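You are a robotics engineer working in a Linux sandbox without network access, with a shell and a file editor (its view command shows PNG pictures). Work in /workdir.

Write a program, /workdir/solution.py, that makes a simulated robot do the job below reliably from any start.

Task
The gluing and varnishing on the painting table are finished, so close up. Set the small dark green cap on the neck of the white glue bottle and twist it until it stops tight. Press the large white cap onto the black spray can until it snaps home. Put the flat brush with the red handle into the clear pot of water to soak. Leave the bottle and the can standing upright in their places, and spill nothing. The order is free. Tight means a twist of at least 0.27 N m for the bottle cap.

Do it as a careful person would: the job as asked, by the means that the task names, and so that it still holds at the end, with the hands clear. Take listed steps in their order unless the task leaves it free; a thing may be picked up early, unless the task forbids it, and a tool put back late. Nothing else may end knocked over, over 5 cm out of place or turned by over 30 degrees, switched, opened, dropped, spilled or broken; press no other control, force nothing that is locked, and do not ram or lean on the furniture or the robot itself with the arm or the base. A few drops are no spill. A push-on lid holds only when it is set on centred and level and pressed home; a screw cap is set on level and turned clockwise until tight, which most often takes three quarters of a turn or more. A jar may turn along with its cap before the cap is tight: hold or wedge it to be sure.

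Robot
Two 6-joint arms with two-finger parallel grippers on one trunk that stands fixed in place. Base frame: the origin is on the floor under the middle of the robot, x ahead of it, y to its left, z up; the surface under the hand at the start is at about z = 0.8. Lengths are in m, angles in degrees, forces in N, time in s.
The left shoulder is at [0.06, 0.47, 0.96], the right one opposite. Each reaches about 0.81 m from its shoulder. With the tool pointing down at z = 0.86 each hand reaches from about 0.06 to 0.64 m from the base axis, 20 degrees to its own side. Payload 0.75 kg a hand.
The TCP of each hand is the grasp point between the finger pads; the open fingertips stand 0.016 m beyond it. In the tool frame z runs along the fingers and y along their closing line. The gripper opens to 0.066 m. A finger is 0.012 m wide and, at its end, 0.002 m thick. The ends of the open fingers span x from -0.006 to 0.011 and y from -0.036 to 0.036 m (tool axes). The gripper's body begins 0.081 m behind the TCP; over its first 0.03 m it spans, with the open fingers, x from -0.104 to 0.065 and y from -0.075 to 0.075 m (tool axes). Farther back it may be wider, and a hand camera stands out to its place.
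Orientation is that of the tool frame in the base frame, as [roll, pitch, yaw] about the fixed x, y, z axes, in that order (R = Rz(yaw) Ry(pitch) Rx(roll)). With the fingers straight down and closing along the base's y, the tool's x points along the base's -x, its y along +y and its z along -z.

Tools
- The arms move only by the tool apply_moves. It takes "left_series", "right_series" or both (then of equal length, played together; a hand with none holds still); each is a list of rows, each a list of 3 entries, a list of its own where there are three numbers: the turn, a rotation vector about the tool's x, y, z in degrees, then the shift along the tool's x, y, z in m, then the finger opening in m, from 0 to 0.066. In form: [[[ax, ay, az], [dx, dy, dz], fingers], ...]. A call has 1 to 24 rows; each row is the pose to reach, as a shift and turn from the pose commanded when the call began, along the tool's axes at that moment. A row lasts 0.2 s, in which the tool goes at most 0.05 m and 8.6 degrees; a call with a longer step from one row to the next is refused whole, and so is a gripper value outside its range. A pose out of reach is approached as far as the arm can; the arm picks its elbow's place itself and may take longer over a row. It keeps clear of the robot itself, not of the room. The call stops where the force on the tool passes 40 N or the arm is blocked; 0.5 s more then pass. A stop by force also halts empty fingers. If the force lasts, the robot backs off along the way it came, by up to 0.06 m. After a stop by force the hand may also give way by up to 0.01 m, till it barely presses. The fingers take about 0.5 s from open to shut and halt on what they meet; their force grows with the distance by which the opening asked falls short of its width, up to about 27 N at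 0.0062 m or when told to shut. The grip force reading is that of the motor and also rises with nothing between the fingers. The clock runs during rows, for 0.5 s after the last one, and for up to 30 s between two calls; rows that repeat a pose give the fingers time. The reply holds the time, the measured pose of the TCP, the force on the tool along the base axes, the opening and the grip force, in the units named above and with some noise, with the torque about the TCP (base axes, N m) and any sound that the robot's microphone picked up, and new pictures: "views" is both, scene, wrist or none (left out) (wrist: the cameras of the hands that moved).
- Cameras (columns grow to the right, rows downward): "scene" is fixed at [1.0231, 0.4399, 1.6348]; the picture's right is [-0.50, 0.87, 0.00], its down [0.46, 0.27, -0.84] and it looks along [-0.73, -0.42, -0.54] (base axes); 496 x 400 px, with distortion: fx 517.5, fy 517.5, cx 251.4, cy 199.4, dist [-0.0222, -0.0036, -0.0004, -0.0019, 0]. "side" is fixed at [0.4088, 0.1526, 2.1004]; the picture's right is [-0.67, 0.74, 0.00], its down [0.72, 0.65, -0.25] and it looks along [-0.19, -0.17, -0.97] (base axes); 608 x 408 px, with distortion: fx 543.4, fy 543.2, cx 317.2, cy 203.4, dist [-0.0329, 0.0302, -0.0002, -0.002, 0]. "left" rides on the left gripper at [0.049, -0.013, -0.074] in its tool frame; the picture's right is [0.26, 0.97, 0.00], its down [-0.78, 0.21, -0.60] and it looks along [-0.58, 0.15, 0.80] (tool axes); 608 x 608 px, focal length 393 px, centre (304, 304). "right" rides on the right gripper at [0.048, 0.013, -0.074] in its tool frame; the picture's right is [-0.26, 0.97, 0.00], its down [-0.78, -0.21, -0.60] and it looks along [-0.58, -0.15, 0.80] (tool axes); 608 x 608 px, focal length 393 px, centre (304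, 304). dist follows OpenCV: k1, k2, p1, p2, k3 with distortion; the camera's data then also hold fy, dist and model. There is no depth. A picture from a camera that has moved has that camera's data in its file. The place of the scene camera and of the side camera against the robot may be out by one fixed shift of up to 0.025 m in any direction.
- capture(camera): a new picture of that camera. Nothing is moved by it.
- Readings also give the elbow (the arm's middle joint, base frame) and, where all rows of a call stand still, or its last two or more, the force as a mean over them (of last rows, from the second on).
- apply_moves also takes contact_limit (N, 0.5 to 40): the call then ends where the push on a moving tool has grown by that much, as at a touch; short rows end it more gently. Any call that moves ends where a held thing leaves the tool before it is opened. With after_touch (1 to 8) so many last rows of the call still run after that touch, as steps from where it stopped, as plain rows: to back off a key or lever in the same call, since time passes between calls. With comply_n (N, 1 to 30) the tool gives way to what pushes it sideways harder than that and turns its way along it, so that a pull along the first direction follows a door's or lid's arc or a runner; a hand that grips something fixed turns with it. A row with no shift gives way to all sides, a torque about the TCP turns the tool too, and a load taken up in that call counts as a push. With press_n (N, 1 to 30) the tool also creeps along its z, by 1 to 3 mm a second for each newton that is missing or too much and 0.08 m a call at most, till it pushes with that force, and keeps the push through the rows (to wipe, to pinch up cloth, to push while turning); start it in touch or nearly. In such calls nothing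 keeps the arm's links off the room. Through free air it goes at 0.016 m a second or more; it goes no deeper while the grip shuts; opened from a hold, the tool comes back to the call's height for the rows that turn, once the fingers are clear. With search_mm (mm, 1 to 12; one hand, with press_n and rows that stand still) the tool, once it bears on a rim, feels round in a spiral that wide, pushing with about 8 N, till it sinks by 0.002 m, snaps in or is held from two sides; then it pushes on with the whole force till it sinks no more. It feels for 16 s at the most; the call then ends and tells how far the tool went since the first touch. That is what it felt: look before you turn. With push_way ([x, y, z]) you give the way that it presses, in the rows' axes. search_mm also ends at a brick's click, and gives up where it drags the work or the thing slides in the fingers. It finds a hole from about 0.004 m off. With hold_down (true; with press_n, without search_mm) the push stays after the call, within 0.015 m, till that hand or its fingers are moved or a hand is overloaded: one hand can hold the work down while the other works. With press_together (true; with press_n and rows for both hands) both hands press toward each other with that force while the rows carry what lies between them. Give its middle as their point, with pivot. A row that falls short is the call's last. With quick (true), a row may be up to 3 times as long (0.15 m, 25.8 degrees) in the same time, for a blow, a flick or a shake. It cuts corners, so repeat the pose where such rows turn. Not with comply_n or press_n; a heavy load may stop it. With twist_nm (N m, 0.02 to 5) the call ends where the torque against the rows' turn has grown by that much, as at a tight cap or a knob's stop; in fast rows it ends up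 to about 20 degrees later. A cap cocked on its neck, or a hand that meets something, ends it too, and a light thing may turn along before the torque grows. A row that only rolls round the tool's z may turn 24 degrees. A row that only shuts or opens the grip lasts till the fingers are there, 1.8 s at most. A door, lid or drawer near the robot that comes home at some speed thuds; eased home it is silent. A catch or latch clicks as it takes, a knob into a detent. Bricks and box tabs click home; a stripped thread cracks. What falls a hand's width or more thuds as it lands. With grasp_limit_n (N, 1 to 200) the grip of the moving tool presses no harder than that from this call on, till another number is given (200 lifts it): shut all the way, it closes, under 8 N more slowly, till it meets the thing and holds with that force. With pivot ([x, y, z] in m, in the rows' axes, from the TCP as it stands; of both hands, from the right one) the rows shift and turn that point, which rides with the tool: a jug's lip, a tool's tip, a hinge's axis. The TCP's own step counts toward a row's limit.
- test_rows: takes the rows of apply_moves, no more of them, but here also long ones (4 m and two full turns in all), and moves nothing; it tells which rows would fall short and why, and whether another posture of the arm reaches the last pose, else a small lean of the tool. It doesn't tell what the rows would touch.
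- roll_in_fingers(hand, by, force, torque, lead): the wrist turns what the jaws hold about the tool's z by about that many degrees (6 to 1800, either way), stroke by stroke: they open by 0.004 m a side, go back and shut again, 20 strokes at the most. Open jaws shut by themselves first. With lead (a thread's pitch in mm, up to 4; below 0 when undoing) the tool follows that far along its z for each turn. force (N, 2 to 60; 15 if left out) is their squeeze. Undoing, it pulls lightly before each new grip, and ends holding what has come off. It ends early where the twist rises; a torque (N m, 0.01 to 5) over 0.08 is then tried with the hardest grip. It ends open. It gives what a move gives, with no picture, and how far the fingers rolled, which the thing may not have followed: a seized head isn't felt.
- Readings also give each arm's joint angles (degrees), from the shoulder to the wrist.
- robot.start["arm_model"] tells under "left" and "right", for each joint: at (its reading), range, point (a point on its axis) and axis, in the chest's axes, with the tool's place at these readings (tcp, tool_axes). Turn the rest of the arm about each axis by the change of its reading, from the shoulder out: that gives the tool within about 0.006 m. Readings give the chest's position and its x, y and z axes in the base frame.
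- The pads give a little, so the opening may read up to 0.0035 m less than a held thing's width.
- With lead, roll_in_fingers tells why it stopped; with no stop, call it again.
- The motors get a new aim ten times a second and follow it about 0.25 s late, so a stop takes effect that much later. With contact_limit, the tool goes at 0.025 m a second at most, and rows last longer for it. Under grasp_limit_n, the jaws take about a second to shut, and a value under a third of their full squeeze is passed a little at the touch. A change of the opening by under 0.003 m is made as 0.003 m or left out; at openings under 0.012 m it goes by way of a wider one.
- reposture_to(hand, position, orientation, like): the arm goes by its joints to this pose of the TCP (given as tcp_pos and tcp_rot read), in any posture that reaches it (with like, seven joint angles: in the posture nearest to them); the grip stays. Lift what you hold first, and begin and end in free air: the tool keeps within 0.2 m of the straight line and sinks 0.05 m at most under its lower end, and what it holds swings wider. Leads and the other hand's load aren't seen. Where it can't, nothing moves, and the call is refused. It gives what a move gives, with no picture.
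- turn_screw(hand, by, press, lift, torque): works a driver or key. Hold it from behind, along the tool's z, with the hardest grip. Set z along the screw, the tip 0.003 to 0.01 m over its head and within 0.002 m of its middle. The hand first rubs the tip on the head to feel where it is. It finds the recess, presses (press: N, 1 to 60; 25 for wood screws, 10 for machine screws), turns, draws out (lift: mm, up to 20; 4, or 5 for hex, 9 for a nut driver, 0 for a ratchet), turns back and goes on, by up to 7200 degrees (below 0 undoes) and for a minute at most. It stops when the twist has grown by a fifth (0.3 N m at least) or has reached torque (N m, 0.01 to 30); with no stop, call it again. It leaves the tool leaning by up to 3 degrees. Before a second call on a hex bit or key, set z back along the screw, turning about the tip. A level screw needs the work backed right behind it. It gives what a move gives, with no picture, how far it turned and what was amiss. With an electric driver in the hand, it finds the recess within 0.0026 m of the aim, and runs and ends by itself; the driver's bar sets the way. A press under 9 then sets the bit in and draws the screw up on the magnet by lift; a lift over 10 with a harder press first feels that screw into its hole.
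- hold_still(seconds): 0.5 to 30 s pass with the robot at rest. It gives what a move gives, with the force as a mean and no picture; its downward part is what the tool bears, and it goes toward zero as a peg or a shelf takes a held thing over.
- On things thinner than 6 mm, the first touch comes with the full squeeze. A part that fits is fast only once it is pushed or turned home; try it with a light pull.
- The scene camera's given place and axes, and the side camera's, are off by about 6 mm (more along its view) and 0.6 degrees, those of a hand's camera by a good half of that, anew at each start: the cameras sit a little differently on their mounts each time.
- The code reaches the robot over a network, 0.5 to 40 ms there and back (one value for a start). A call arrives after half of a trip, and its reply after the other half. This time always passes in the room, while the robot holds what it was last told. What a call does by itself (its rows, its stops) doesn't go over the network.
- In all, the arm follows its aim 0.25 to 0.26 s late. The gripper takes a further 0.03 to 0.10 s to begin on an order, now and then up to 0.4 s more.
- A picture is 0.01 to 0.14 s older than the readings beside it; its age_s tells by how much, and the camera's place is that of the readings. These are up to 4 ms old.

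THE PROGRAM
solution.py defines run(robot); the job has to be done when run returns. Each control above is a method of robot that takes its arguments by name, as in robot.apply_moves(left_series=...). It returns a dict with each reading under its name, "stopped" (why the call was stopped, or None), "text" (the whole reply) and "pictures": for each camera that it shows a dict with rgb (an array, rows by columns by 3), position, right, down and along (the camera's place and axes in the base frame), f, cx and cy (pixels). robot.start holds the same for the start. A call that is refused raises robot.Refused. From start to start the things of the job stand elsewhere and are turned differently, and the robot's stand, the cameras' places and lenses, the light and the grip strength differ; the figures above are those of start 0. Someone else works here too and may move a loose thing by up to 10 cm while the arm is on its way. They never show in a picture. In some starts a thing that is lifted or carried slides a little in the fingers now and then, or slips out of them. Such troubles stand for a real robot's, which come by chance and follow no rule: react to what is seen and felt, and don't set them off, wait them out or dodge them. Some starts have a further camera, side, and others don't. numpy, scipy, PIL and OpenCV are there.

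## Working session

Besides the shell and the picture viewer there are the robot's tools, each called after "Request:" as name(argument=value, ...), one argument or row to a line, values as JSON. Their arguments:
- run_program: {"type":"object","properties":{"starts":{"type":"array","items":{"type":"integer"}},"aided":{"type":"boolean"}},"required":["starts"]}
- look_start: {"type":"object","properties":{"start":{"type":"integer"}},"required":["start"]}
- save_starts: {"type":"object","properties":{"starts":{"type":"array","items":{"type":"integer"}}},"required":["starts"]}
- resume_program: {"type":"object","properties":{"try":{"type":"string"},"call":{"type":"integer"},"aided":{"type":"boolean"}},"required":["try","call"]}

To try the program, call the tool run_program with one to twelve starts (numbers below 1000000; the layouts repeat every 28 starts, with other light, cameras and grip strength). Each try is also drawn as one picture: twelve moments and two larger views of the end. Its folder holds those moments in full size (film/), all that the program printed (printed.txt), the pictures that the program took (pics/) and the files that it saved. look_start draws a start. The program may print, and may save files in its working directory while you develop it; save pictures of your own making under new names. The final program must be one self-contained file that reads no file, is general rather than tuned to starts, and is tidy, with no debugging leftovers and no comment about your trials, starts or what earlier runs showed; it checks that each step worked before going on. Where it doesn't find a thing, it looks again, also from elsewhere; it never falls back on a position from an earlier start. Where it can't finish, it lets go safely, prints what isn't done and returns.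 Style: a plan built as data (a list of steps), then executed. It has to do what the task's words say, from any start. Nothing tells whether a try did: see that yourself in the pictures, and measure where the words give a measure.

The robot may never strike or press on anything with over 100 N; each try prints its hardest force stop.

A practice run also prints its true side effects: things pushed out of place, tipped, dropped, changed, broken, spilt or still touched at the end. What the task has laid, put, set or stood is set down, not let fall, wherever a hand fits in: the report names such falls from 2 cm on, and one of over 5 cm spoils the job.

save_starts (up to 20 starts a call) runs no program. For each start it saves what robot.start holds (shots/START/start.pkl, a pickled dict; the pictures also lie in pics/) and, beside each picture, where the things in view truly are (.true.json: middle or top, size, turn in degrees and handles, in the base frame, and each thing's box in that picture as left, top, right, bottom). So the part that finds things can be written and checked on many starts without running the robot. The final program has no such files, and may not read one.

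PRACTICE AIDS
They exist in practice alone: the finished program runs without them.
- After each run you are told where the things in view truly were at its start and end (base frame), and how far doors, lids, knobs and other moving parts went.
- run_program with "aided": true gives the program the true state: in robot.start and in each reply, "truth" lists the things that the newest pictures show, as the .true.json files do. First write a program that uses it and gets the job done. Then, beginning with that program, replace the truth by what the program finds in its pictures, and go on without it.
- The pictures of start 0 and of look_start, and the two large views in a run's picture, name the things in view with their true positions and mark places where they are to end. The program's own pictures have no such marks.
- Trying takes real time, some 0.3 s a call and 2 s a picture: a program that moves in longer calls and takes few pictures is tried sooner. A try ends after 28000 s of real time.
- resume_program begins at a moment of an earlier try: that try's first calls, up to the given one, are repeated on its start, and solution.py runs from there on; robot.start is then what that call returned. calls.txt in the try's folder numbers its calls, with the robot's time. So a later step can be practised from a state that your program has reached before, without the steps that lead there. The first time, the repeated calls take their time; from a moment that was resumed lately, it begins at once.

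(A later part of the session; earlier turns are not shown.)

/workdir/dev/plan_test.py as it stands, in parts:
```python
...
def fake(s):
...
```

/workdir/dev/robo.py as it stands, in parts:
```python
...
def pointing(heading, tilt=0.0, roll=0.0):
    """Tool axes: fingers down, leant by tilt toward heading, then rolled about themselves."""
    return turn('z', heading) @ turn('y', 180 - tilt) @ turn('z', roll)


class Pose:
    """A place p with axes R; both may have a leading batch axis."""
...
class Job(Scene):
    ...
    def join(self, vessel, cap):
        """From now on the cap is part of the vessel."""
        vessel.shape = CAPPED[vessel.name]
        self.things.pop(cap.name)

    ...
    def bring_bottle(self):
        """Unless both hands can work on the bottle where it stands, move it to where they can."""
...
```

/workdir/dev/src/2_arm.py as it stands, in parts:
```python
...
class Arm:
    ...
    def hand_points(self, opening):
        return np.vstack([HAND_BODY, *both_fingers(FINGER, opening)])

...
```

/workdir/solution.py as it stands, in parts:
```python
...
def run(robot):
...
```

View /workdir/view/a.png

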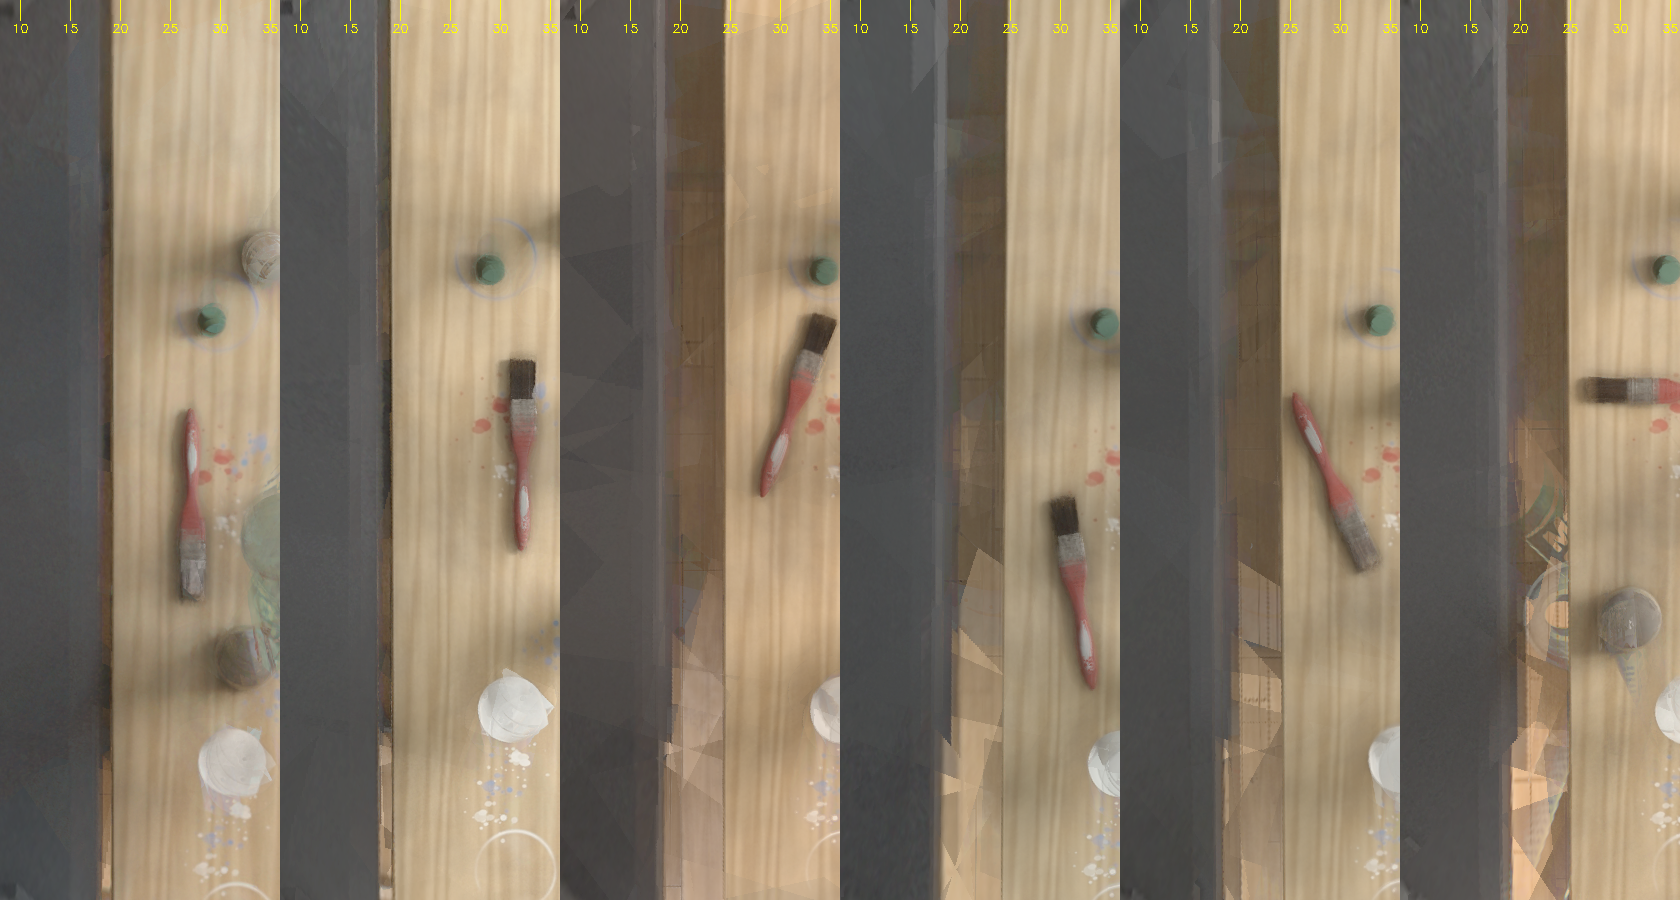

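```bash
cd /workdir/dev; export OMP_NUM_THREADS=1; python - <<'E'
from plan_test import *
J=fake(1); L=J.left
print(J.robot.start['arm_model']['left'] if 0 else [(j.get('range')) for j in (J.robot.start['arm_model']['left']['joints'] if 'joints' in J.robot.start['arm_model']['left'] else [])])
for op in (.048,.03):
  h=Pose([0,0,.963],pointing(0))(L.hand_points(op)); rz=np.c_[np.hypot(h[:,0],h[:,1]),h[:,2]]; T=cKDTree(rz)
  for z in (.86,.872,.884):
    o=[]
    for tilt in (62,66,70,74,78,82):
        g=Pose([0,0,z],pointing(0,tilt))@Pose(-PAD_MIDDLE+[0,0,.004]); p=g(L.hand_points(.066))
        o.append('%d:%.0f'%(tilt,T.query(np.c_[np.hypot(p[:,0],p[:,1]),p[:,2]])[0].min()*1e3))
    print(op,z,*o)
import cProfile,pstats
J.join(J.can,J.can_cap); J.carry_bottle=lambda a,s:None
cProfile.run('J.bring_bottle()','/tmp/p'); pstats.Stats('/tmp/p').sort_stats('cumtime').print_stats(14)
E
```

```text
[]
0.048 0.86 62:1 66:1 70:1 74:4 78:13 82:23
0.048 0.872 62:1 66:0 70:1 74:3 78:9 82:18
0.048 0.884 62:0 66:1 70:0 74:2 78:7 82:14
0.03 0.86 62:0 66:1 70:3 74:10 78:20 82:31
0.03 0.872 62:1 66:1 70:1 74:5 78:15 82:25
0.03 0.884 62:0 66:1 70:1 74:4 78:14 82:21
Sun Dec 27 14:46:20 2026    /tmp/p

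         4056501 function calls in 21.229 seconds

   Ordered by: cumulative time
   List reduced from 170 to 14 due to restriction <14>

   ncalls  tottime  percall  cumtime  percall filename:lineno(function)
        1    0.000    0.000   21.229   21.229 {built-in method builtins.exec}
        1    0.000    0.000   21.229   21.229 <string>:1(<module>)
        1    0.001    0.001   21.229   21.229 /workdir/dev/robo.py:1154(bring_bottle)
      298    0.006    0.000   21.224    0.071 /workdir/dev/robo.py:1138(suits)
      373    0.012    0.000   20.558    0.055 /workdir/dev/robo.py:397(choose)
     6356    0.038    0.000   20.543    0.003 /workdir/dev/robo.py:386(rate)
     2732    0.043    0.000   17.150    0.006 /workdir/dev/robo.py:372(clearance)
     5474    0.029    0.000   15.917    0.003 /workdir/dev/robo.py:360(gaps)
    16422   15.622    0.001   15.855    0.001 /workdir/dev/robo.py:362(<genexpr>)
      298    0.033    0.000   13.208    0.044 /workdir/dev/robo.py:1120(plan_side_grasp)
       37    0.001    0.000    4.181    0.113 /workdir/dev/robo.py:1130(plan_screwing)
       37    0.003    0.000    3.744    0.101 /workdir/dev/robo.py:1114(plan_cap_grasp)
     4226    0.097    0.000    2.671    0.001 /workdir/dev/robo.py:215(line)
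    19265    0.739    0.000    2.047    0.000 /workdir/dev/robo.py:189(solve)
```

```bash
cd /workdir/dev; ls; wc -l src/*.py; cat build.py; cat src/1_geometry.py src/2_arm.py
```

```text
__pycache__
an1.py
an2.py
an3.py
an4.py
an5.py
an6.py
br.py
build.py
cal0.py
cx.py
cx2.py
cx3.py
data.py
dbg.py
ev1.py
ev2.py
ev3.py
fing.py
fing2.py
fing3.py
finger.pkl
harness.py
last.py
lg.py
lib0.py
lib1.py
mo.py
montage.py
mos.py
off.py
opt1.py
ov.py
plan_test.py
prof.py
prof2.py
rf.py
robo.py
sfm.py
src
t1.py
tomo.py
  123 src/1_geometry.py
  321 src/2_arm.py
  115 src/3_vision.py
   87 src/4_calibration.py
  133 src/5_things.py
  203 src/6_scene.py
  193 src/7_job.py
 1175 total
import glob,sys
src=''.join(open(f).read() for f in sorted(glob.glob('/workdir/dev/src/*.py')))
open('/workdir/dev/robo.py','w').write(src)
if len(sys.argv)>1 and sys.argv[1]=='final': open('/workdir/solution.py','w').write(src)
"""Close up the painting table: cap the spray can and the glue bottle, and put the brush to soak.

The hand cameras survey the table, which also calibrates both arms. Each thing is then found by
fitting its outline to the pictures, and looked at again from close by before it is touched.
Lengths are in metres, angles in degrees, forces in newtons.
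"""
from copy import copy
from dataclasses import dataclass
from itertools import combinations

import cv2
import numpy as np
from scipy.spatial import cKDTree
from scipy.spatial.transform import Rotation

TABLE = 0.8
UP = np.array([0.0, 0.0, 1.0])


class Trouble(Exception):
    """A step did not work."""


# ---------------------------------------------------------------- geometry

def unit(v):
    return v / np.maximum(np.linalg.norm(v, axis=-1, keepdims=True), 1e-12)


def turn(axis, degrees):
    """Rotation matrices about the x, y or z axis."""
    angle = np.radians(degrees)
    k = 'xyz'.index(axis)
    i, j = (k + 1) % 3, (k + 2) % 3
    R = np.zeros(np.shape(angle) + (3, 3))
    R[..., k, k] = 1
    R[..., i, i] = R[..., j, j] = np.cos(angle)
    R[..., j, i], R[..., i, j] = np.sin(angle), -np.sin(angle)
    return R


def from_rotvec(v):
    return Rotation.from_rotvec(v, degrees=True).as_matrix()


def to_rotvec(R):
    return Rotation.from_matrix(R).as_rotvec(degrees=True)


def swing(a, b):
    """The least rotation that takes direction a to direction b."""
    return Rotation.align_vectors([b], [a])[0].as_matrix()


def angle_between(a, b):
    return np.degrees(np.arccos(np.clip(unit(a) @ unit(b), -1, 1)))


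def bearing(v):
    return np.degrees(np.arctan2(v[1], v[0]))


def pointing(heading, tilt=0.0, roll=0.0):
    """Tool axes: fingers down, leant by tilt toward heading, then rolled about themselves."""
    return turn('z', heading) @ turn('y', 180 - tilt) @ turn('z', roll)


class Pose:
    """A place p with axes R; both may have a leading batch axis."""

    def __init__(self, p=(0, 0, 0), R=np.eye(3)):
        self.p, self.R = np.array(p, float), np.array(R, float)

    @property
    def axis(self):
        return self.R[..., 2]

    def __call__(self, points):
        """Take an array of points from this frame into its parent."""
        return np.asarray(points) @ self.R.swapaxes(-1, -2) + self.p[..., None, :]

    def __matmul__(self, other):
        return Pose(self.p + self.R @ other.p, self.R @ other.R)

    def inverse(self):
        return Pose(-self.R.T @ self.p, self.R.T)

    def shifted(self, shift):
        return Pose(self.p + shift, self.R)

    def nudged(self, six):
        """Shift and turn along the pose's own axes."""
        return self @ Pose(six[:3], from_rotvec(six[3:]))

    def offset_to(self, other):
        """The shift and turn, along the pose's own axes, that lead to another pose."""
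        step = self.inverse() @ other
        return np.r_[step.p, to_rotvec(step.R)]


def jacobian(function, x, step=1e-3):
    value = function(x)
    return value, np.stack([(function(x + d) - value) / step for d in np.eye(len(x)) * step], -1)


def robust_step(x, residual, slope, scale, noise):
    """One Gauss-Newton step that ignores residuals far over scale; x has a unit normal prior."""
    weight = 1 / (1 + (residual / scale) ** 2) ** 2 / noise ** 2
    normal = slope.T @ (slope * weight[:, None]) + np.eye(len(x))
    return x - np.linalg.solve(normal, slope.T @ (weight * residual) + x)


def block(near, far, spacing=0.009):
    """Points on a solid between two rectangles, each given as (x0, x1, y0, y1, z)."""
    near, far = np.array(near), np.array(far)
    span = np.maximum(near[[1, 3]] - near[[0, 2]], far[[1, 3]] - far[[0, 2]])
    counts = np.ceil(np.abs(np.r_[span, far[4] - near[4]]) / spacing).astype(int) + 1
    grid = np.stack(np.meshgrid(*[np.linspace(0, 1, n) for n in counts]), -1).reshape(-1, 3)
    u, v, w = grid[((grid == 0) | (grid == 1)).any(1)].T
    x0, x1, y0, y1, z = (near + w[:, None] * (far - near)).T
    return np.c_[x0 + u * (x1 - x0), y0 + v * (y1 - y0), z]


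# ---------------------------------------------------------------- the arms

UPPER_ARM, ELBOW_OFFSET, FOREARM, HAND_LENGTH = 0.3, 0.06, 0.3, 0.1997
LINK_RADIUS = 0.04
JOINT_LOW = np.array([-170, -98, 8, -165, -98, -165])
JOINT_HIGH = np.array([170, 65, 172, 165, 120, 165])
FRICTION_BAND = np.array([0.04, 0.85, 0.2, 0.08, 0.2, 0.06])  # how far a joint trails its command
WRIST_TO_TOOL = turn('y', 90)
FULLY_OPEN = 0.066
PLATFORM_EDGE, PLATFORM_TOP = 0.21, 0.835
LEAST_ROOM, AMPLE_ROOM, SAFE_ROOM = 0.007, 0.025, 0.05

# The hand in its tool frame: finger rail, motor, the two cameras and the wrist.
HAND_BODY = np.vstack([block((*face, z0), (*face, z1), 0.012) for face, z0, z1 in [
    ((-0.017, 0.021, -0.076, 0.076), -0.097, -0.073),
    ((-0.040, 0.018, -0.020, 0.020), -0.135, -0.097),
    ((-0.115, -0.060, -0.023, 0.023), -0.140, -0.095),
    ((0.042, 0.063, -0.027, 0.027), -0.093, -0.070),
    ((-0.022, 0.022, -0.022, 0.022), -0.200, -0.135)]])
# One finger, with its pad in the plane y = 0.
FINGER_BASE = (-0.021, 0.021, 0.0, 0.032)
FINGER = np.vstack([block((*FINGER_BASE, -0.05), (-0.003, 0.007, 0.0, 0.002, 0.016)),
                    block((*FINGER_BASE, -0.073), (*FINGER_BASE, -0.05), 0.012)])
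FINGER_OUTLINE = np.array([[13.7, 15.45, -15.2], [7.4, 2.1, 16.0], [7.4, 0.07, 16.0],
                           [-2.3, -0.04, 15.85], [-17.15, 4.05, -25.2]]) / 1000
PAD_MIDDLE, PAD_END = np.array([[0.0025, 0.0, 0.0], [0.0025, 0.0, 0.009]])


def both_fingers(points, opening):
    """Points of one finger, placed on both sides of the jaws."""
    one = points + [0, opening / 2, 0]
    return [one, one * [1, -1, 1]]


class Arm:
    """One arm. Its joint angles q are the true ones: the readings plus the calibrated offsets."""

    def __init__(self, robot, name):
        self.robot, self.name = robot, name
        self.side = 1 if name == 'left' else -1
        self.shoulder = np.array([0.06, 0.47 * self.side, 0.96])
        self.offsets = np.zeros(6)
        self.opening = FULLY_OPEN
        self.report = ''
        self.held = self.hold = None  # the thing in the jaws and its pose in the tool frame
        self.read(robot.start)
        self.command = self.reading
        self.slack = np.zeros(6)  # where each command stands within its joint's friction band
        self.camera_as_read = self.frames(self.reading)[0].inverse() @ camera_pose(
            robot.start['pictures'][name])
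        self.camera = self.camera_as_read

    # Kinematics

    def frames(self, q):
        """The tool's pose, the elbow and the wrist centre at these joint angles."""
        q = np.moveaxis(np.asarray(q, float), -1, 0)
        waist = turn('z', -self.side * q[0])
        elbow = self.shoulder + waist @ turn('y', q[1]) @ [ELBOW_OFFSET, 0, UPPER_ARM]
        forearm = waist @ turn('y', q[1] + q[2] - 90)
        wrist = elbow + FOREARM * forearm[..., 0]
        R = (forearm @ turn('x', -self.side * q[3]) @ turn('y', q[4])
             @ turn('x', -self.side * q[5]) @ WRIST_TO_TOOL)
        return Pose(wrist + HAND_LENGTH * R[..., 2], R), elbow, wrist

    def solve(self, pose, near=None):
        """Joint angles for a pose, with the wrist bent the way that is nearer to near, or None."""
        near = [0, 0, 0, 0, 90, 0] if near is None else near
        x, y, z = pose.p - HAND_LENGTH * pose.axis - self.shoulder
        upper, kink = np.hypot(UPPER_ARM, ELBOW_OFFSET), np.arctan2(ELBOW_OFFSET, UPPER_ARM)
        cosine = (x * x + y * y + z * z - upper ** 2 - FOREARM ** 2) / (2 * upper * FOREARM)
        if abs(cosine) > 0.97:
            return None
        bend = np.arccos(cosine)
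        lean = np.arctan2(np.hypot(x, y), z) - np.arctan2(
            FOREARM * np.sin(bend), upper + FOREARM * cosine)
        waist, shoulder, elbow = np.degrees([np.arctan2(y, x), lean - kink, bend + kink])
        M = (turn('z', waist) @ turn('y', shoulder + elbow - 90)).T @ pose.R @ WRIST_TO_TOOL.T
        choices = [np.r_[waist, shoulder, elbow, np.degrees([
            np.arctan2(s * M[1, 0], -s * M[2, 0]), s * np.arccos(np.clip(M[0, 0], -1, 1)),
            np.arctan2(s * M[0, 1], s * M[0, 2])])] for s in (1, -1)]
        choices = np.array(choices) * [-self.side, 1, 1, -self.side, 1, -self.side]
        q = min(choices, key=lambda q: np.abs(q - near)[3:5].sum())
        return q if np.all(q >= JOINT_LOW) and np.all(q <= JOINT_HIGH) else None

    def sharpen(self, q, pose):
        """Refine coarse joint readings with the finer reading of the tool's pose."""
        weight = np.array([2e4, 2e4, 2e4, 30, 30, 30])
        error, slope = jacobian(lambda a: weight * pose.offset_to(self.frames(a)[0]), q)
        return q - np.linalg.solve(slope.T @ slope + 30 * np.eye(6), slope.T @ error)

    def line(self, start, goal, spacing=0.01):
        """Joint angles along a straight move from posture start to pose goal, or None."""
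        origin = self.frames(start)[0]
        six = origin.offset_to(goal)
        count = int(max(np.linalg.norm(six[:3]) / spacing, np.linalg.norm(six[3:]) / 3)) + 1
        path = [start]
        for k in range(1, count + 1):
            q = self.solve(origin.nudged(six * k / count), path[-1])
            if q is None or np.abs(q - path[-1]).max() > 25:
                return None
            path.append(q)

    def at_ease(self, q):
        """Whether postures keep away from the joints' limits and from a straight wrist or elbow."""
        return bool(np.all((q > JOINT_LOW + [6, 6, 22, 6, 6, 6]) & (q < JOINT_HIGH - 6))
                    and np.all(np.abs(q[..., 4]) > 12))

    def hand_points(self, opening):
        return np.vstack([HAND_BODY, *both_fingers(FINGER, opening)])

    def link_points(self, q):
        """Points along the middle of the upper arm and the forearm."""
        _, elbow, wrist = self.frames(q)
        share = np.linspace(0, 1, 12)[:, None]
        elbow, wrist = elbow[..., None, :], wrist[..., None, :]
        return np.concatenate([elbow + share * (end - elbow) for end in (self.shoulder, wrist)], -2)

    # Readings

    def read(self, reply):
        def get(key):
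            return np.array(reply[f'{self.name}_{key}'], float)
        R = Rotation.from_euler('xyz', get('tcp_rot'), degrees=True).as_matrix()
        self.reading = self.sharpen(np.delete(get('joint angles'), 2), Pose(get('tcp_pos'), R))
        self.width = float(get('gripper_width'))
        self.force, self.moment = get('wrist_force'), get('moment')

    @property
    def q(self):
        return self.reading + self.offsets

    @property
    def pose(self):
        return self.frames(self.q)[0]

    @property
    def load(self):
        """Points of the held thing in the tool frame."""
        return self.hold(self.held.shape.points) if self.held else np.zeros((0, 3))

    # Motion

    def play(self, commands, **options):
        """Send up to 24 joint commands as rows; tell why the call stopped, if it did."""
        base = self.frames(self.command)[0]
        steps = [base.offset_to(self.frames(command)[0]) for command in commands]
        rows = [[six[3:].tolist(), six[:3].tolist(), self.opening] for six in steps]
        lag_before = self.command - self.reading
        reply = self.robot.apply_moves(**{f'{self.name}_series': rows}, **options)
        self.read(reply)
        self.report = reply['text']
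        followed = not reply['stopped'] and 'press_n' not in options
        lag = np.clip(commands[-1] - self.reading, -3, 3) if followed else lag_before
        self.command = self.reading + lag
        self.slack = np.clip(self.slack + lag - lag_before, -FRICTION_BAND, FRICTION_BAND)
        return reply['stopped']

    def follow(self, path, pace=1.0, **options):
        """Move along a path of postures, easing in and out and leading each joint's friction."""
        path = np.vstack([self.q, path[1:]])
        tool = self.frames(path)[0]
        turned = np.linalg.norm(to_rotvec(tool.R[:-1].swapaxes(1, 2) @ tool.R[1:]), axis=1)
        moved = np.linalg.norm(np.diff(tool.p, axis=0), axis=1)
        swung = np.abs(np.diff(path, axis=0)).max(1)
        rows = np.max([moved / 0.018, turned / 4.2, swung / 5], axis=0) / pace
        rows = np.r_[0, np.cumsum(rows + 1e-9)]
        phase = np.linspace(0, 1, int(rows[-1]) + 2)
        marks = rows[-1] * (phase - 0.6 * np.sin(2 * np.pi * phase) / (2 * np.pi))
        postures = np.stack([np.interp(marks, rows, joint) for joint in path.T], 1)
        commands, slack = [], self.slack
        for previous, q in zip(postures, postures[1:]):
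            slack = np.clip(slack + 8 * (q - previous), -FRICTION_BAND, FRICTION_BAND)
            commands.append(self.command + q - self.q + slack - self.slack)
        for first in range(0, len(commands), 24):
            stopped = self.play(commands[first:first + 24], **options)
            if stopped:
                return stopped
        return None

    def slide(self, goal, pace=1.0, **options):
        """Move straight to a pose; tell why the move stopped, if it did."""
        path = self.line(self.q, goal)
        if path is None:
            raise Trouble(f'the {self.name} arm cannot make the move')
        return self.follow(path, pace, **options)

    def reach(self, goal, pace=1.0, tolerance=0.002):
        """Move straight to a pose through free air and settle there.

        The big joints stick too much for fine moves, so the wrist takes out the last sideways
        error, with a little roll to and fro that works it loose.
        """
        for attempt in range(3):
            if attempt and np.linalg.norm(goal.p - self.pose.p) < 0.002:
                break
            if self.slide(goal, pace):
                raise Trouble(f'the {self.name} hand met something')
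        for _ in range(4):
            pose, _, wrist = self.frames(self.q)
            if np.linalg.norm(np.cross(goal.p - pose.p, pose.axis)) < tolerance:
                break
            R = swing(pose.axis, unit(goal.p - wrist)) @ pose.R
            q = self.solve(Pose(wrist + HAND_LENGTH * R[:, 2], R), self.q)
            if q is not None:
                self.follow([self.q, q + [0, 0, 0, 0, 0, 3.5], q])

    def jaws(self, opening, **options):
        self.opening = opening
        self.play([self.command] * 3, **options)

    def press(self, force, rows=8, step=0.0, **options):
        """Push straight down, turning the tool clockwise by step in each row."""
        down = -self.frames(self.command)[0].R[2]
        commands = self.command - np.outer(np.arange(1, rows + 1), [0, 0, 0, 0, 0, self.side * step])
        return self.play(commands, press_n=force, push_way=down.tolist(), **options)


@dataclass
class Move:
    """Poses to pass through, the posture at the first of them, and the room on the way."""
    poses: list
    posture: np.ndarray
    room: float


class Obstacles:
    """What an arm has to keep clear of: points on things and on the other arm, and the furniture."""

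    def __init__(self, arm, clouds, other, opening=None):
        self.arm, self.opening, self.load = arm, opening or arm.opening, arm.load
        self.solids = cKDTree(np.vstack([other.pose(other.hand_points(other.opening)), *clouds]),
                              balanced_tree=False)
        self.links = cKDTree(other.link_points(other.q))

    def gaps(self, points, radius=0.0):
        """How far balls round these points are from the nearest obstacle, up to the safe margin."""
        solids, links = (tree.query(points, distance_upper_bound=SAFE_ROOM + girth)[0] - girth
                         for tree, girth in ((self.solids, radius), (self.links, radius + LINK_RADIUS)))
        return np.minimum(solids, links).clip(None, SAFE_ROOM)

    @staticmethod
    def headroom(points):
        """Each point's distance from the table top and from the robot's platform."""
        beyond = np.maximum(points[..., [0, 2]] - [PLATFORM_EDGE, PLATFORM_TOP], 0)
        return np.minimum(points[..., 2] - TABLE, np.linalg.norm(beyond, axis=-1))

    def clearance(self, path):
        """The least room that arm, hand and load have anywhere on a path of postures.

        The fingers and the load may go down to the table.
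        """
        arm, path = self.arm, np.atleast_2d(path)
        tool = arm.frames(path)[0]
        hand = tool(np.vstack([arm.hand_points(self.opening), self.load]))
        links = arm.link_points(path)
        return min(self.gaps(hand).min(), self.gaps(links, LINK_RADIUS).min(),
                   self.headroom(hand[:, :len(HAND_BODY)]).min(),
                   self.headroom(hand).min() + 0.03,
                   self.headroom(links).min() - LINK_RADIUS)

    def rate(self, poses, near=None):
        """The first posture and the clearance of a straight move through poses, or None."""
        arm = self.arm
        path = [arm.solve(poses[0], near)]
        for pose in poses[1:]:
            leg = None if path[-1] is None else arm.line(path[-1], pose, 0.025)
            path.extend([None] if leg is None else leg[1:])
        if path[-1] is None or not arm.at_ease(np.array(path)):
            return None
        return path[0], self.clearance(path)

    def choose(self, options, near=None):
        """Of (cost, poses) pairs, take a cheap one with ample room."""
        best, best_score = None, -np.inf
        for cost, poses in sorted(options, key=lambda option: option[0]):
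            if AMPLE_ROOM - cost <= best_score:
                break
            posture, room = self.rate(poses, near) or (None, 0)
            if room > LEAST_ROOM and min(room, AMPLE_ROOM) - cost > best_score:
                best, best_score = Move(poses, posture, room), min(room, AMPLE_ROOM) - cost
        if best is None:
            raise Trouble(f'the {self.arm.name} hand has no room to work')
        return best

    def route(self, goal):
        """A path of postures from the present one to goal that keeps well clear."""
        arm = self.arm
        start = arm.q
        margin = 0.8 * self.clearance([start, goal])

        def leg(a, b):
            path = np.linspace(a, b, int(np.abs(b - a).max() / 3) + 2)
            clear = all(self.clearance(part) >= margin for part in (path[::5], path))
            return path if clear else None

        def raised(q, rise, inward):
            """The posture with the arm lifted at the shoulder and folded a little."""
            return np.clip(q + [0, -rise - inward, inward, 0, rise, 0], JOINT_LOW, JOINT_HIGH)

        middle = (start + goal) / 2
        detours = [[]] + [[raised(q, rise, inward) for q in ends]
                          for rise in (8, 16, 28, 40) for inward in (0, 20)
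                          for ends in ([middle], [start, goal])]
        for detour in detours:
            stops, legs = [start, *detour, goal], []
            for a, b in zip(stops, stops[1:]):
                legs.append(leg(a, b))
                if legs[-1] is None:
                    break
            else:
                return np.vstack(legs)
        raise Trouble(f'the {arm.name} arm has no clear way')


def camera_pose(picture):
    axes = np.array([picture['right'], picture['down'], picture['along']], float).T
    return Pose(picture['position'], Rotation.from_matrix(axes).as_matrix())
```

```bash
cd /workdir/dev; cat src/3_vision.py src/4_calibration.py
```

```text
# ---------------------------------------------------------------- pictures

class View:
    """A picture from a hand camera, placed by the arm's calibration."""

    def __init__(self, arm, picture):
        self.arm, self.opening = arm, arm.width
        self.rgb = picture['rgb']
        self.image = cv2.GaussianBlur(self.rgb.astype(np.float32), (0, 0), 0.8)
        self.focal, self.centre = picture['f'], np.array([picture['cx'], picture['cy']]) - 0.5
        tool = camera_pose(picture) @ arm.camera_as_read.inverse()
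        self.reading = arm.sharpen(arm.reading, tool)
        self.free = np.ones(self.rgb.shape[:2], np.uint8)  # pixels that the hand does not cover

    @property
    def tool(self):
        return self.arm.frames(self.reading + self.arm.offsets)[0]

    @property
    def pose(self):
        return self.tool @ self.arm.camera

    def project(self, points, frame=Pose()):
        """Pixels of points that are given in a frame."""
        local = (self.pose.inverse() @ frame)(points)
        return local[..., :2] / np.maximum(local[..., 2:], 0.01) * self.focal + self.centre

    def rays(self, pixels):
        """Unit directions through pixels, in the camera's axes."""
        return unit(np.c_[(pixels - self.centre) / self.focal, np.ones(len(pixels))])

    def cover(self, points, frame):
        """Rule out the part of the picture that a convex body hides."""
        hull = cv2.convexHull(self.project(points, frame).clip(-5000, 5000).astype(np.int32))
        cv2.fillConvexPoly(self.free, hull, 0)
        cv2.polylines(self.free, [hull], True, 0, 8)

    def cover_fingers(self):
        self.free = np.ones_like(self.free)
        for finger in both_fingers(FINGER[FINGER[:, 2] > -0.06], self.opening):
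            self.cover(finger, self.tool)

    def look_up(self, image, pixels):
        """An image's values at pixels; 0 beyond its border."""
        column, row = np.moveaxis(np.rint(pixels).astype(int), -1, 0)
        inside = (column > 2) & (row > 2) & (column < image.shape[1] - 3) & (row < image.shape[0] - 3)
        return image[row * inside, column * inside] * inside

    def edges(self, pixels, normals, reach):
        """Distance along each normal to the best edge within reach, and that edge's contrast.

        Only edges that run square to the normal count.
        """
        steps = np.arange(-reach - 2, reach + 3)
        lines = pixels[:, None] + normals[:, None] * steps[:, None]
        sideways = normals[:, None, ::-1] * [1, -1]
        profiles = np.array([cv2.remap(self.image, (lines + k * sideways).astype(np.float32), None,
                                       cv2.INTER_LINEAR, borderMode=cv2.BORDER_REPLICATE)
                             for k in (-1.5, 0, 1.5)])
        slope = np.linalg.norm((profiles[:, :, 2:] - profiles[:, :, :-2]).mean(0), axis=2)
        skew = np.linalg.norm(profiles[2] - profiles[0], axis=2)[:, 2:-2] / 1.5
        before, here, after = slope[:, :-2], slope[:, 1:-1], slope[:, 2:]
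        peaks = ((here >= before) & (here >= after) & (skew < 0.45 * here)) * here
        peaks = peaks * self.look_up(self.free, lines[:, 2:-2])
        best = np.argmax(np.sqrt(peaks) * np.exp(-0.5 * (steps[2:-2] / reach) ** 2), axis=1)
        a, b, c, contrast = (v[np.arange(len(best)), best] for v in (before, here, after, peaks))
        return best - reach + (c - a) / np.maximum(4 * b - 2 * a - 2 * c, 1e-6), contrast


def fit_outline(outline, place, freedoms, views, reaches):
    """Move a model until its outline lies on the edges in the views.

    outline(eye) gives points and tangents in the model's frame; place(x) gives the model's pose
    for x, in standard deviations. Returns the pose and the share of the outline that has an edge.
    """
    x = np.zeros(freedoms)
    pose, support = place(x), 0.0
    for reach in reaches:
        nearby = [place(x + d) for d in np.eye(freedoms) * 1e-3]
        gaps, slopes, count = [], [], 0
        for view in views:
            points, tangents = outline((pose.inverse() @ view.pose).p)
            pixels = view.project(points, pose)
            seen = view.look_up(view.free, pixels) > 0
            if seen.sum() < 8:
                continue
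            points, pixels = points[seen], pixels[seen]
            along = unit(view.project(points + 1e-4 * tangents[seen], pose) - pixels)
            normals = along[:, ::-1] * [1, -1]
            gap, contrast = view.edges(pixels, normals, reach)
            slope = np.stack([((view.project(points, other) - pixels) * normals).sum(1) / 1e-3
                              for other in nearby], 1)
            gaps.append(gap[contrast > 4])
            slopes.append(slope[contrast > 4])
            count += len(gap)
        if not count:
            return pose, 0.0
        gaps, slopes, start = np.concatenate(gaps), np.vstack(slopes), x
        for scale in (1.0, 0.6, 0.4):
            x = robust_step(x, slopes @ (x - start) - gaps, slopes, scale * reach, 1 + reach / 3)
        pose, support = place(x), np.sum(np.abs(gaps) < 1.2) / count
    return pose, support


def polyline(corners, spacing):
    """Points and tangents along a chain of corners."""
    pieces = []
    for a, b in zip(corners, corners[1:]):
        count = int(np.linalg.norm(b - a) / spacing) + 1
        share = (np.arange(count)[:, None] + 0.5) / count
        pieces.append(np.c_[a + share * (b - a), np.tile(unit(b - a), (count, 1))])
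    pieces = np.vstack(pieces)
    return pieces[:, :3], pieces[:, 3:]


# ---------------------------------------------------------------- calibration

def calibrate_camera(arm, views):
    """Find the camera's place on the hand from the open fingers, which stay sharp in a mean picture."""
    mean = copy(views[0])
    mean.image, mean.free = np.mean([v.image for v in views], 0), np.ones_like(mean.free)
    sides = [polyline(corners, 0.0012) for corners in both_fingers(FINGER_OUTLINE, FULLY_OPEN)]
    outline = [np.vstack(parts) for parts in zip(*sides)]
    spread = np.array([0.004, 0.004, 0.004, 0.5, 0.5, 0.5])
    camera, tool = mean.pose, mean.tool

    def fit(guess):
        def place(x):
            return camera @ camera.nudged((guess + x) * spread).inverse() @ tool
        return fit_outline(lambda eye: outline, place, 6, [mean], (20, 12, 8, 5, 3))

    fingers, support = best_fit(fit(sign * d) for d in np.eye(6)[:3] for sign in (1, -1))
    if support < 0.7:
        raise Trouble(f'the {arm.name} camera does not show its fingers')
    arm.camera = fingers.inverse() @ camera


def features(view):
    """Rays, descriptors and 'lies on wood' flags of a view's feature points."""
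    grey = cv2.cvtColor(view.rgb, cv2.COLOR_RGB2GRAY)
    sift = cv2.SIFT_create(1500, contrastThreshold=0.012, enable_precise_upscale=True)
    keys, descriptors = sift.detectAndCompute(grey, view.free)
    if len(keys) < 2:
        return np.zeros((2, 3)), np.zeros((2, 128)), np.zeros(2, bool)
    pixels = np.array([key.pt for key in keys])
    red, _, blue = cv2.blur(view.image, (11, 11))[tuple(pixels[:, ::-1].astype(int).T)].T
    return (view.rays(pixels), np.sqrt(descriptors / descriptors.sum(1, keepdims=True)),
            (red > 1.15 * blue) & (red > 70))


def match(a, b):
    """Index pairs of descriptors that are clearly each other's best match."""
    likeness = a @ b.T
    best = likeness.argmax(1)
    second, first = np.partition(likeness, -2, axis=1)[:, -2:].T
    good = (1 - first < 0.56 * (1 - second)) & (likeness.argmax(0)[best] == np.arange(len(a)))
    return np.nonzero(good)[0], best[good]


def calibrate_joints(arms, views):
    """Find the joint offsets at which all views agree with each other and with the table's plane.

    Each camera may also lean a little about the fingertips, which the fingers alone cannot tell.
    """
    found = [features(view) for view in views]
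    rows = []
    for i, j in combinations(range(len(views)), 2):
        if np.linalg.norm(views[i].pose.p - views[j].pose.p) > 0.03:
            (rays_a, a, wood_a), (rays_b, b, wood_b) = found[i], found[j]
            m, n = match(a, b)
            if len(m) >= 10:
                pairs = np.c_[np.full((len(m), 2), (i, j)), rays_a[m], rays_b[n], wood_a[m] & wood_b[n]]
                rows.append(pairs[::len(m) // 120 + 1])
    if len(rows) < len(views):
        raise Trouble('the pictures have too little in common')
    rows = np.vstack(rows)
    (first, second), wood = rows[:, :2].T.astype(int), rows[:, 8] > 0
    spread = np.array([0.7, 0.7, 0.7, 2.5, 2.5, 2.5, 0.3, 0.3])
    cameras = [arm.camera for arm in arms]

    def errors(x):
        """Pixel distances from the epipolar lines, and along them for points on the table."""
        for arm, camera, angles in zip(arms, cameras, x.reshape(2, 8) * spread):
            arm.offsets, arm.camera = angles[:6], Pose(R=from_rotvec([*angles[6:], 0])) @ camera
        poses = [view.pose for view in views]
        p, R = np.array([c.p for c in poses]), np.array([c.R for c in poses])
        a = np.einsum('nij,nj->ni', R[first], rows[:, 2:5])
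        b = np.einsum('nij,nj->ni', R[second], rows[:, 5:8])
        baseline = unit(p[second] - p[first])
        normal_a, normal_b = np.cross(baseline, a), np.cross(baseline, b)
        across = (normal_a * b).sum(1) / np.sqrt((normal_a ** 2 + normal_b ** 2).sum(1))
        hits = p[first] + a * ((TABLE - p[first, 2]) / np.minimum(a[:, 2], -0.05))[:, None]
        along = (np.cross(unit(hits - p[second]), b) * unit(normal_b)).sum(1)
        return np.r_[across, 0.7 * along[wood]] * views[0].focal

    x = np.zeros(16)
    for scale in (32, 24, 16, 12, 8, 6, 4, 3, 2, 1.4, 1, 0.7, 0.5, 0.5, 0.5):
        x = robust_step(x, *jacobian(errors, x), scale, max(scale, 1.5))
    if np.mean(np.abs(errors(x)[:len(rows)]) < 1) < 0.4:
        raise Trouble('the pictures do not agree with each other')
```

```bash
cd /workdir/dev; cat src/5_things.py
```

```text
# ---------------------------------------------------------------- the things

class Round:
    """A round thing about its z axis. Profile and rings are (radius, height) pairs in mm."""

    yaws = [0]

    def __init__(self, profile, rings, clear=False):
        self.profile, self.clear = np.array(profile) / 1000, clear
        self.marks = [self.circle(r, z, min(0.003, r / 8)) for r, z in np.array(rings) / 1000]
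        self.radius, self.height = self.profile.max(0)
        section = np.vstack([[0, 0], self.profile, [0, self.height]])
        line = polyline(np.insert(section, 1, 0, axis=1), 0.006)[0]
        self.points = np.vstack([self.circle(r, z, 0.006)[0]
                                 for r, z in np.vstack([line[:, ::2], self.profile])])

    @staticmethod
    def circle(radius, height, spacing):
        angle = np.linspace(0, 2 * np.pi, int(2 * np.pi * radius / spacing) + 4, endpoint=False)
        c, s = np.cos(angle), np.sin(angle)
        return np.c_[radius * c, radius * s, height + 0 * c], np.c_[-s, c, 0 * c]

    def radius_at(self, height):
        return np.interp(height, self.profile[:, 1], self.profile[:, 0], left=0, right=0)

    def outline(self, eye):
        """Points and tangents of the rings and of the silhouette, as far as the eye sees them."""
        parts = list(self.marks)
        wall, way = polyline(np.insert(self.profile, 1, 0, axis=1), 0.003)
        graze = (wall[:, 0] + way[:, 0] / way[:, 2] * (eye[2] - wall[:, 2])) / np.hypot(*eye[:2])
        keep = np.abs(graze) < 0.9
        for side in (1, -1):
            R = turn('z', bearing(eye) + side * np.degrees(np.arccos(graze[keep])))
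            parts.append([np.einsum('nij,nj->ni', R, v[keep]) for v in (wall, way)])
        points, tangents = (np.vstack(v) for v in zip(*parts))
        if self.clear:
            return points, tangents
        sight = points[:, None] + unit(eye - points)[:, None] * np.geomspace(0.002, 0.2, 20)[:, None]
        hidden = np.hypot(sight[..., 0], sight[..., 1]) < self.radius_at(sight[..., 2]) - 0.0004
        return points[~hidden.any(1)], tangents[~hidden.any(1)]


class Brush:
    """The flat brush: x runs from the handle's end to the bristles, and it lies on z = 0."""

    yaws = range(0, 360, 4)
    clear, height = False, 0.01
    SIDE = np.array([(-97, 1), (-90, 4), (-80, 6.3), (-65, 8), (-50, 8.3), (-35, 7.3), (-20, 5.3),
                     (-12, 5.2), (0, 7), (10, 10.3), (18, 12), (28, 12.3), (95, 12.5)]) / 1000
    INLAY = np.array([(-66.5, 0), (-64, 2.8), (-56, 4.3), (-38, 4.3), (-29, 2.8), (-26, 0)]) / 1000
    FERRULE = np.array([[(x, -11), (x, 11)] for x in (28.5, 59.5)]) / 1000
    GRIP, TIP = np.array([-0.048, 0, 0.005]), np.array([0.096, 0, 0.005])

    def __init__(self):
        def mark(chains, height):
            lines = [polyline(np.insert(chain, 2, height, axis=1), 0.003) for chain in chains]
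            return [np.vstack(parts) for parts in zip(*lines)]
        self.marks = [mark([self.SIDE, self.SIDE * [1, -1]], 0.005),
                      mark([self.INLAY, self.INLAY * [1, -1], *self.FERRULE], 0.009)]
        self.points = np.vstack([self.marks[0][0][::2] + [0, 0, z] for z in (-0.004, 0.004)])

    def outline(self, eye):
        return [np.vstack(parts) for parts in zip(*self.marks)]


SHAPES = {
    'bottle': Round([(27, 0), (27.3, 95), (12, 141), (12, 157)],
                    [(27, 0), (27.4, 77.6), (27.4, 87.6), (10.7, 157)]),
    'bottle cap': Round([(15, 0), (15, 17), (13.8, 18)], [(15, 0), (13.8, 18)]),
    'can': Round([(32.5, 0), (32.5, 188), (29, 190), (20, 205), (13.4, 209), (13.4, 213), (6.5, 214),
                  (5.9, 228.8)], [(32, 0), (32.5, 188.2), (13.4, 213), (5.9, 228.8)]),
    'can cap': Round([(33, 0), (31.9, 51.5), (30.5, 54)], [(33.1, 0), (31.4, 52.9)]),
    'pot': Round([(46.5, 0), (46.5, 97), (43, 106), (42.5, 119)],
                 [(46, 0), (46.2, 40), (42.5, 119)], clear=True),
    'brush': Brush(),
}
CAPPED = {
    'bottle': Round([(27, 0), (27.3, 95), (12, 141), (15, 145), (15, 162), (13.8, 163)],
                    [(27, 0), (27.4, 77.6), (27.4, 87.6), (15, 145), (13.8, 163)]),
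    'can': Round([(32.5, 0), (32.5, 188), (33, 189), (31.9, 240.5), (30.5, 243)],
                 [(32, 0), (33.1, 189), (31.4, 241.9)]),
}


# ---------------------------------------------------------------- finding the things

CELL = 0.002
GRID = np.stack(np.meshgrid(np.arange(0.15, 0.68, CELL), np.arange(-0.52, 0.52, CELL)), -1)


def shared_edges(views, height):
    """The edge directions, as doubled angles, that the views agree on in a level plane."""
    total, count = 0, 0.5
    for view in views:
        pixels = view.project(np.insert(GRID, 2, TABLE + height, axis=2)).astype(np.float32)
        flat = np.sqrt(cv2.remap(view.image, pixels, None, cv2.INTER_LINEAR))
        slope = cv2.Sobel(flat, -1, 1, 0) + 1j * cv2.Sobel(flat, -1, 0, 1)
        seen = cv2.erode(view.look_up(view.free, pixels), np.ones((3, 3)))
        total = total + seen * (slope ** 2).sum(2) / ((np.abs(slope) ** 2).sum(2) + 10)
        count = count + seen
    return np.complex64(total / count)


def candidates(shape, views, count=6):
    """The likeliest poses for a shape that stands on the table."""
    fields = [shared_edges(views, points[0, 2]) for points, _ in shape.marks]
    scores = np.zeros((len(shape.yaws), *GRID.shape[:2]), np.float32)
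    half = int(np.abs(shape.points[:, :2]).max() / CELL) + 2
    for score, yaw in zip(scores, shape.yaws):
        for field, mark in zip(fields, shape.marks):
            points, tangents = (v @ turn('z', yaw).T for v in mark)
            template = np.zeros((2 * half + 1, 2 * half + 1), np.complex64)
            column, row = np.rint(points[:, :2] / CELL).astype(int).T + half
            np.add.at(template, (row, column), -(tangents @ [1, 1j, 0]) ** 2)
            for part in (np.real, np.imag):
                score += cv2.filter2D(part(field), -1, part(template), borderType=cv2.BORDER_CONSTANT)
    best = scores.max(0)
    rows, columns = np.nonzero(best == cv2.dilate(best, np.ones((7, 7))))
    order = np.argsort(-best[rows, columns])[:count]
    return [Pose([*GRID[r, c], TABLE], turn('z', shape.yaws[scores[:, r, c].argmax()]))
            for r, c in zip(rows[order], columns[order])]


def fit_shape(shape, frame, spread, views, offset=Pose()):
    """Fit a shape that lies at an offset from a frame, which may be off by spread in its own axes."""
    return fit_outline(shape.outline, lambda x: frame.nudged(x * spread) @ offset, 6, views,
                       (16, 10, 6, 4, 3, 2))


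def best_fit(fits):
    return max(fits, key=lambda fit: fit[1])
```

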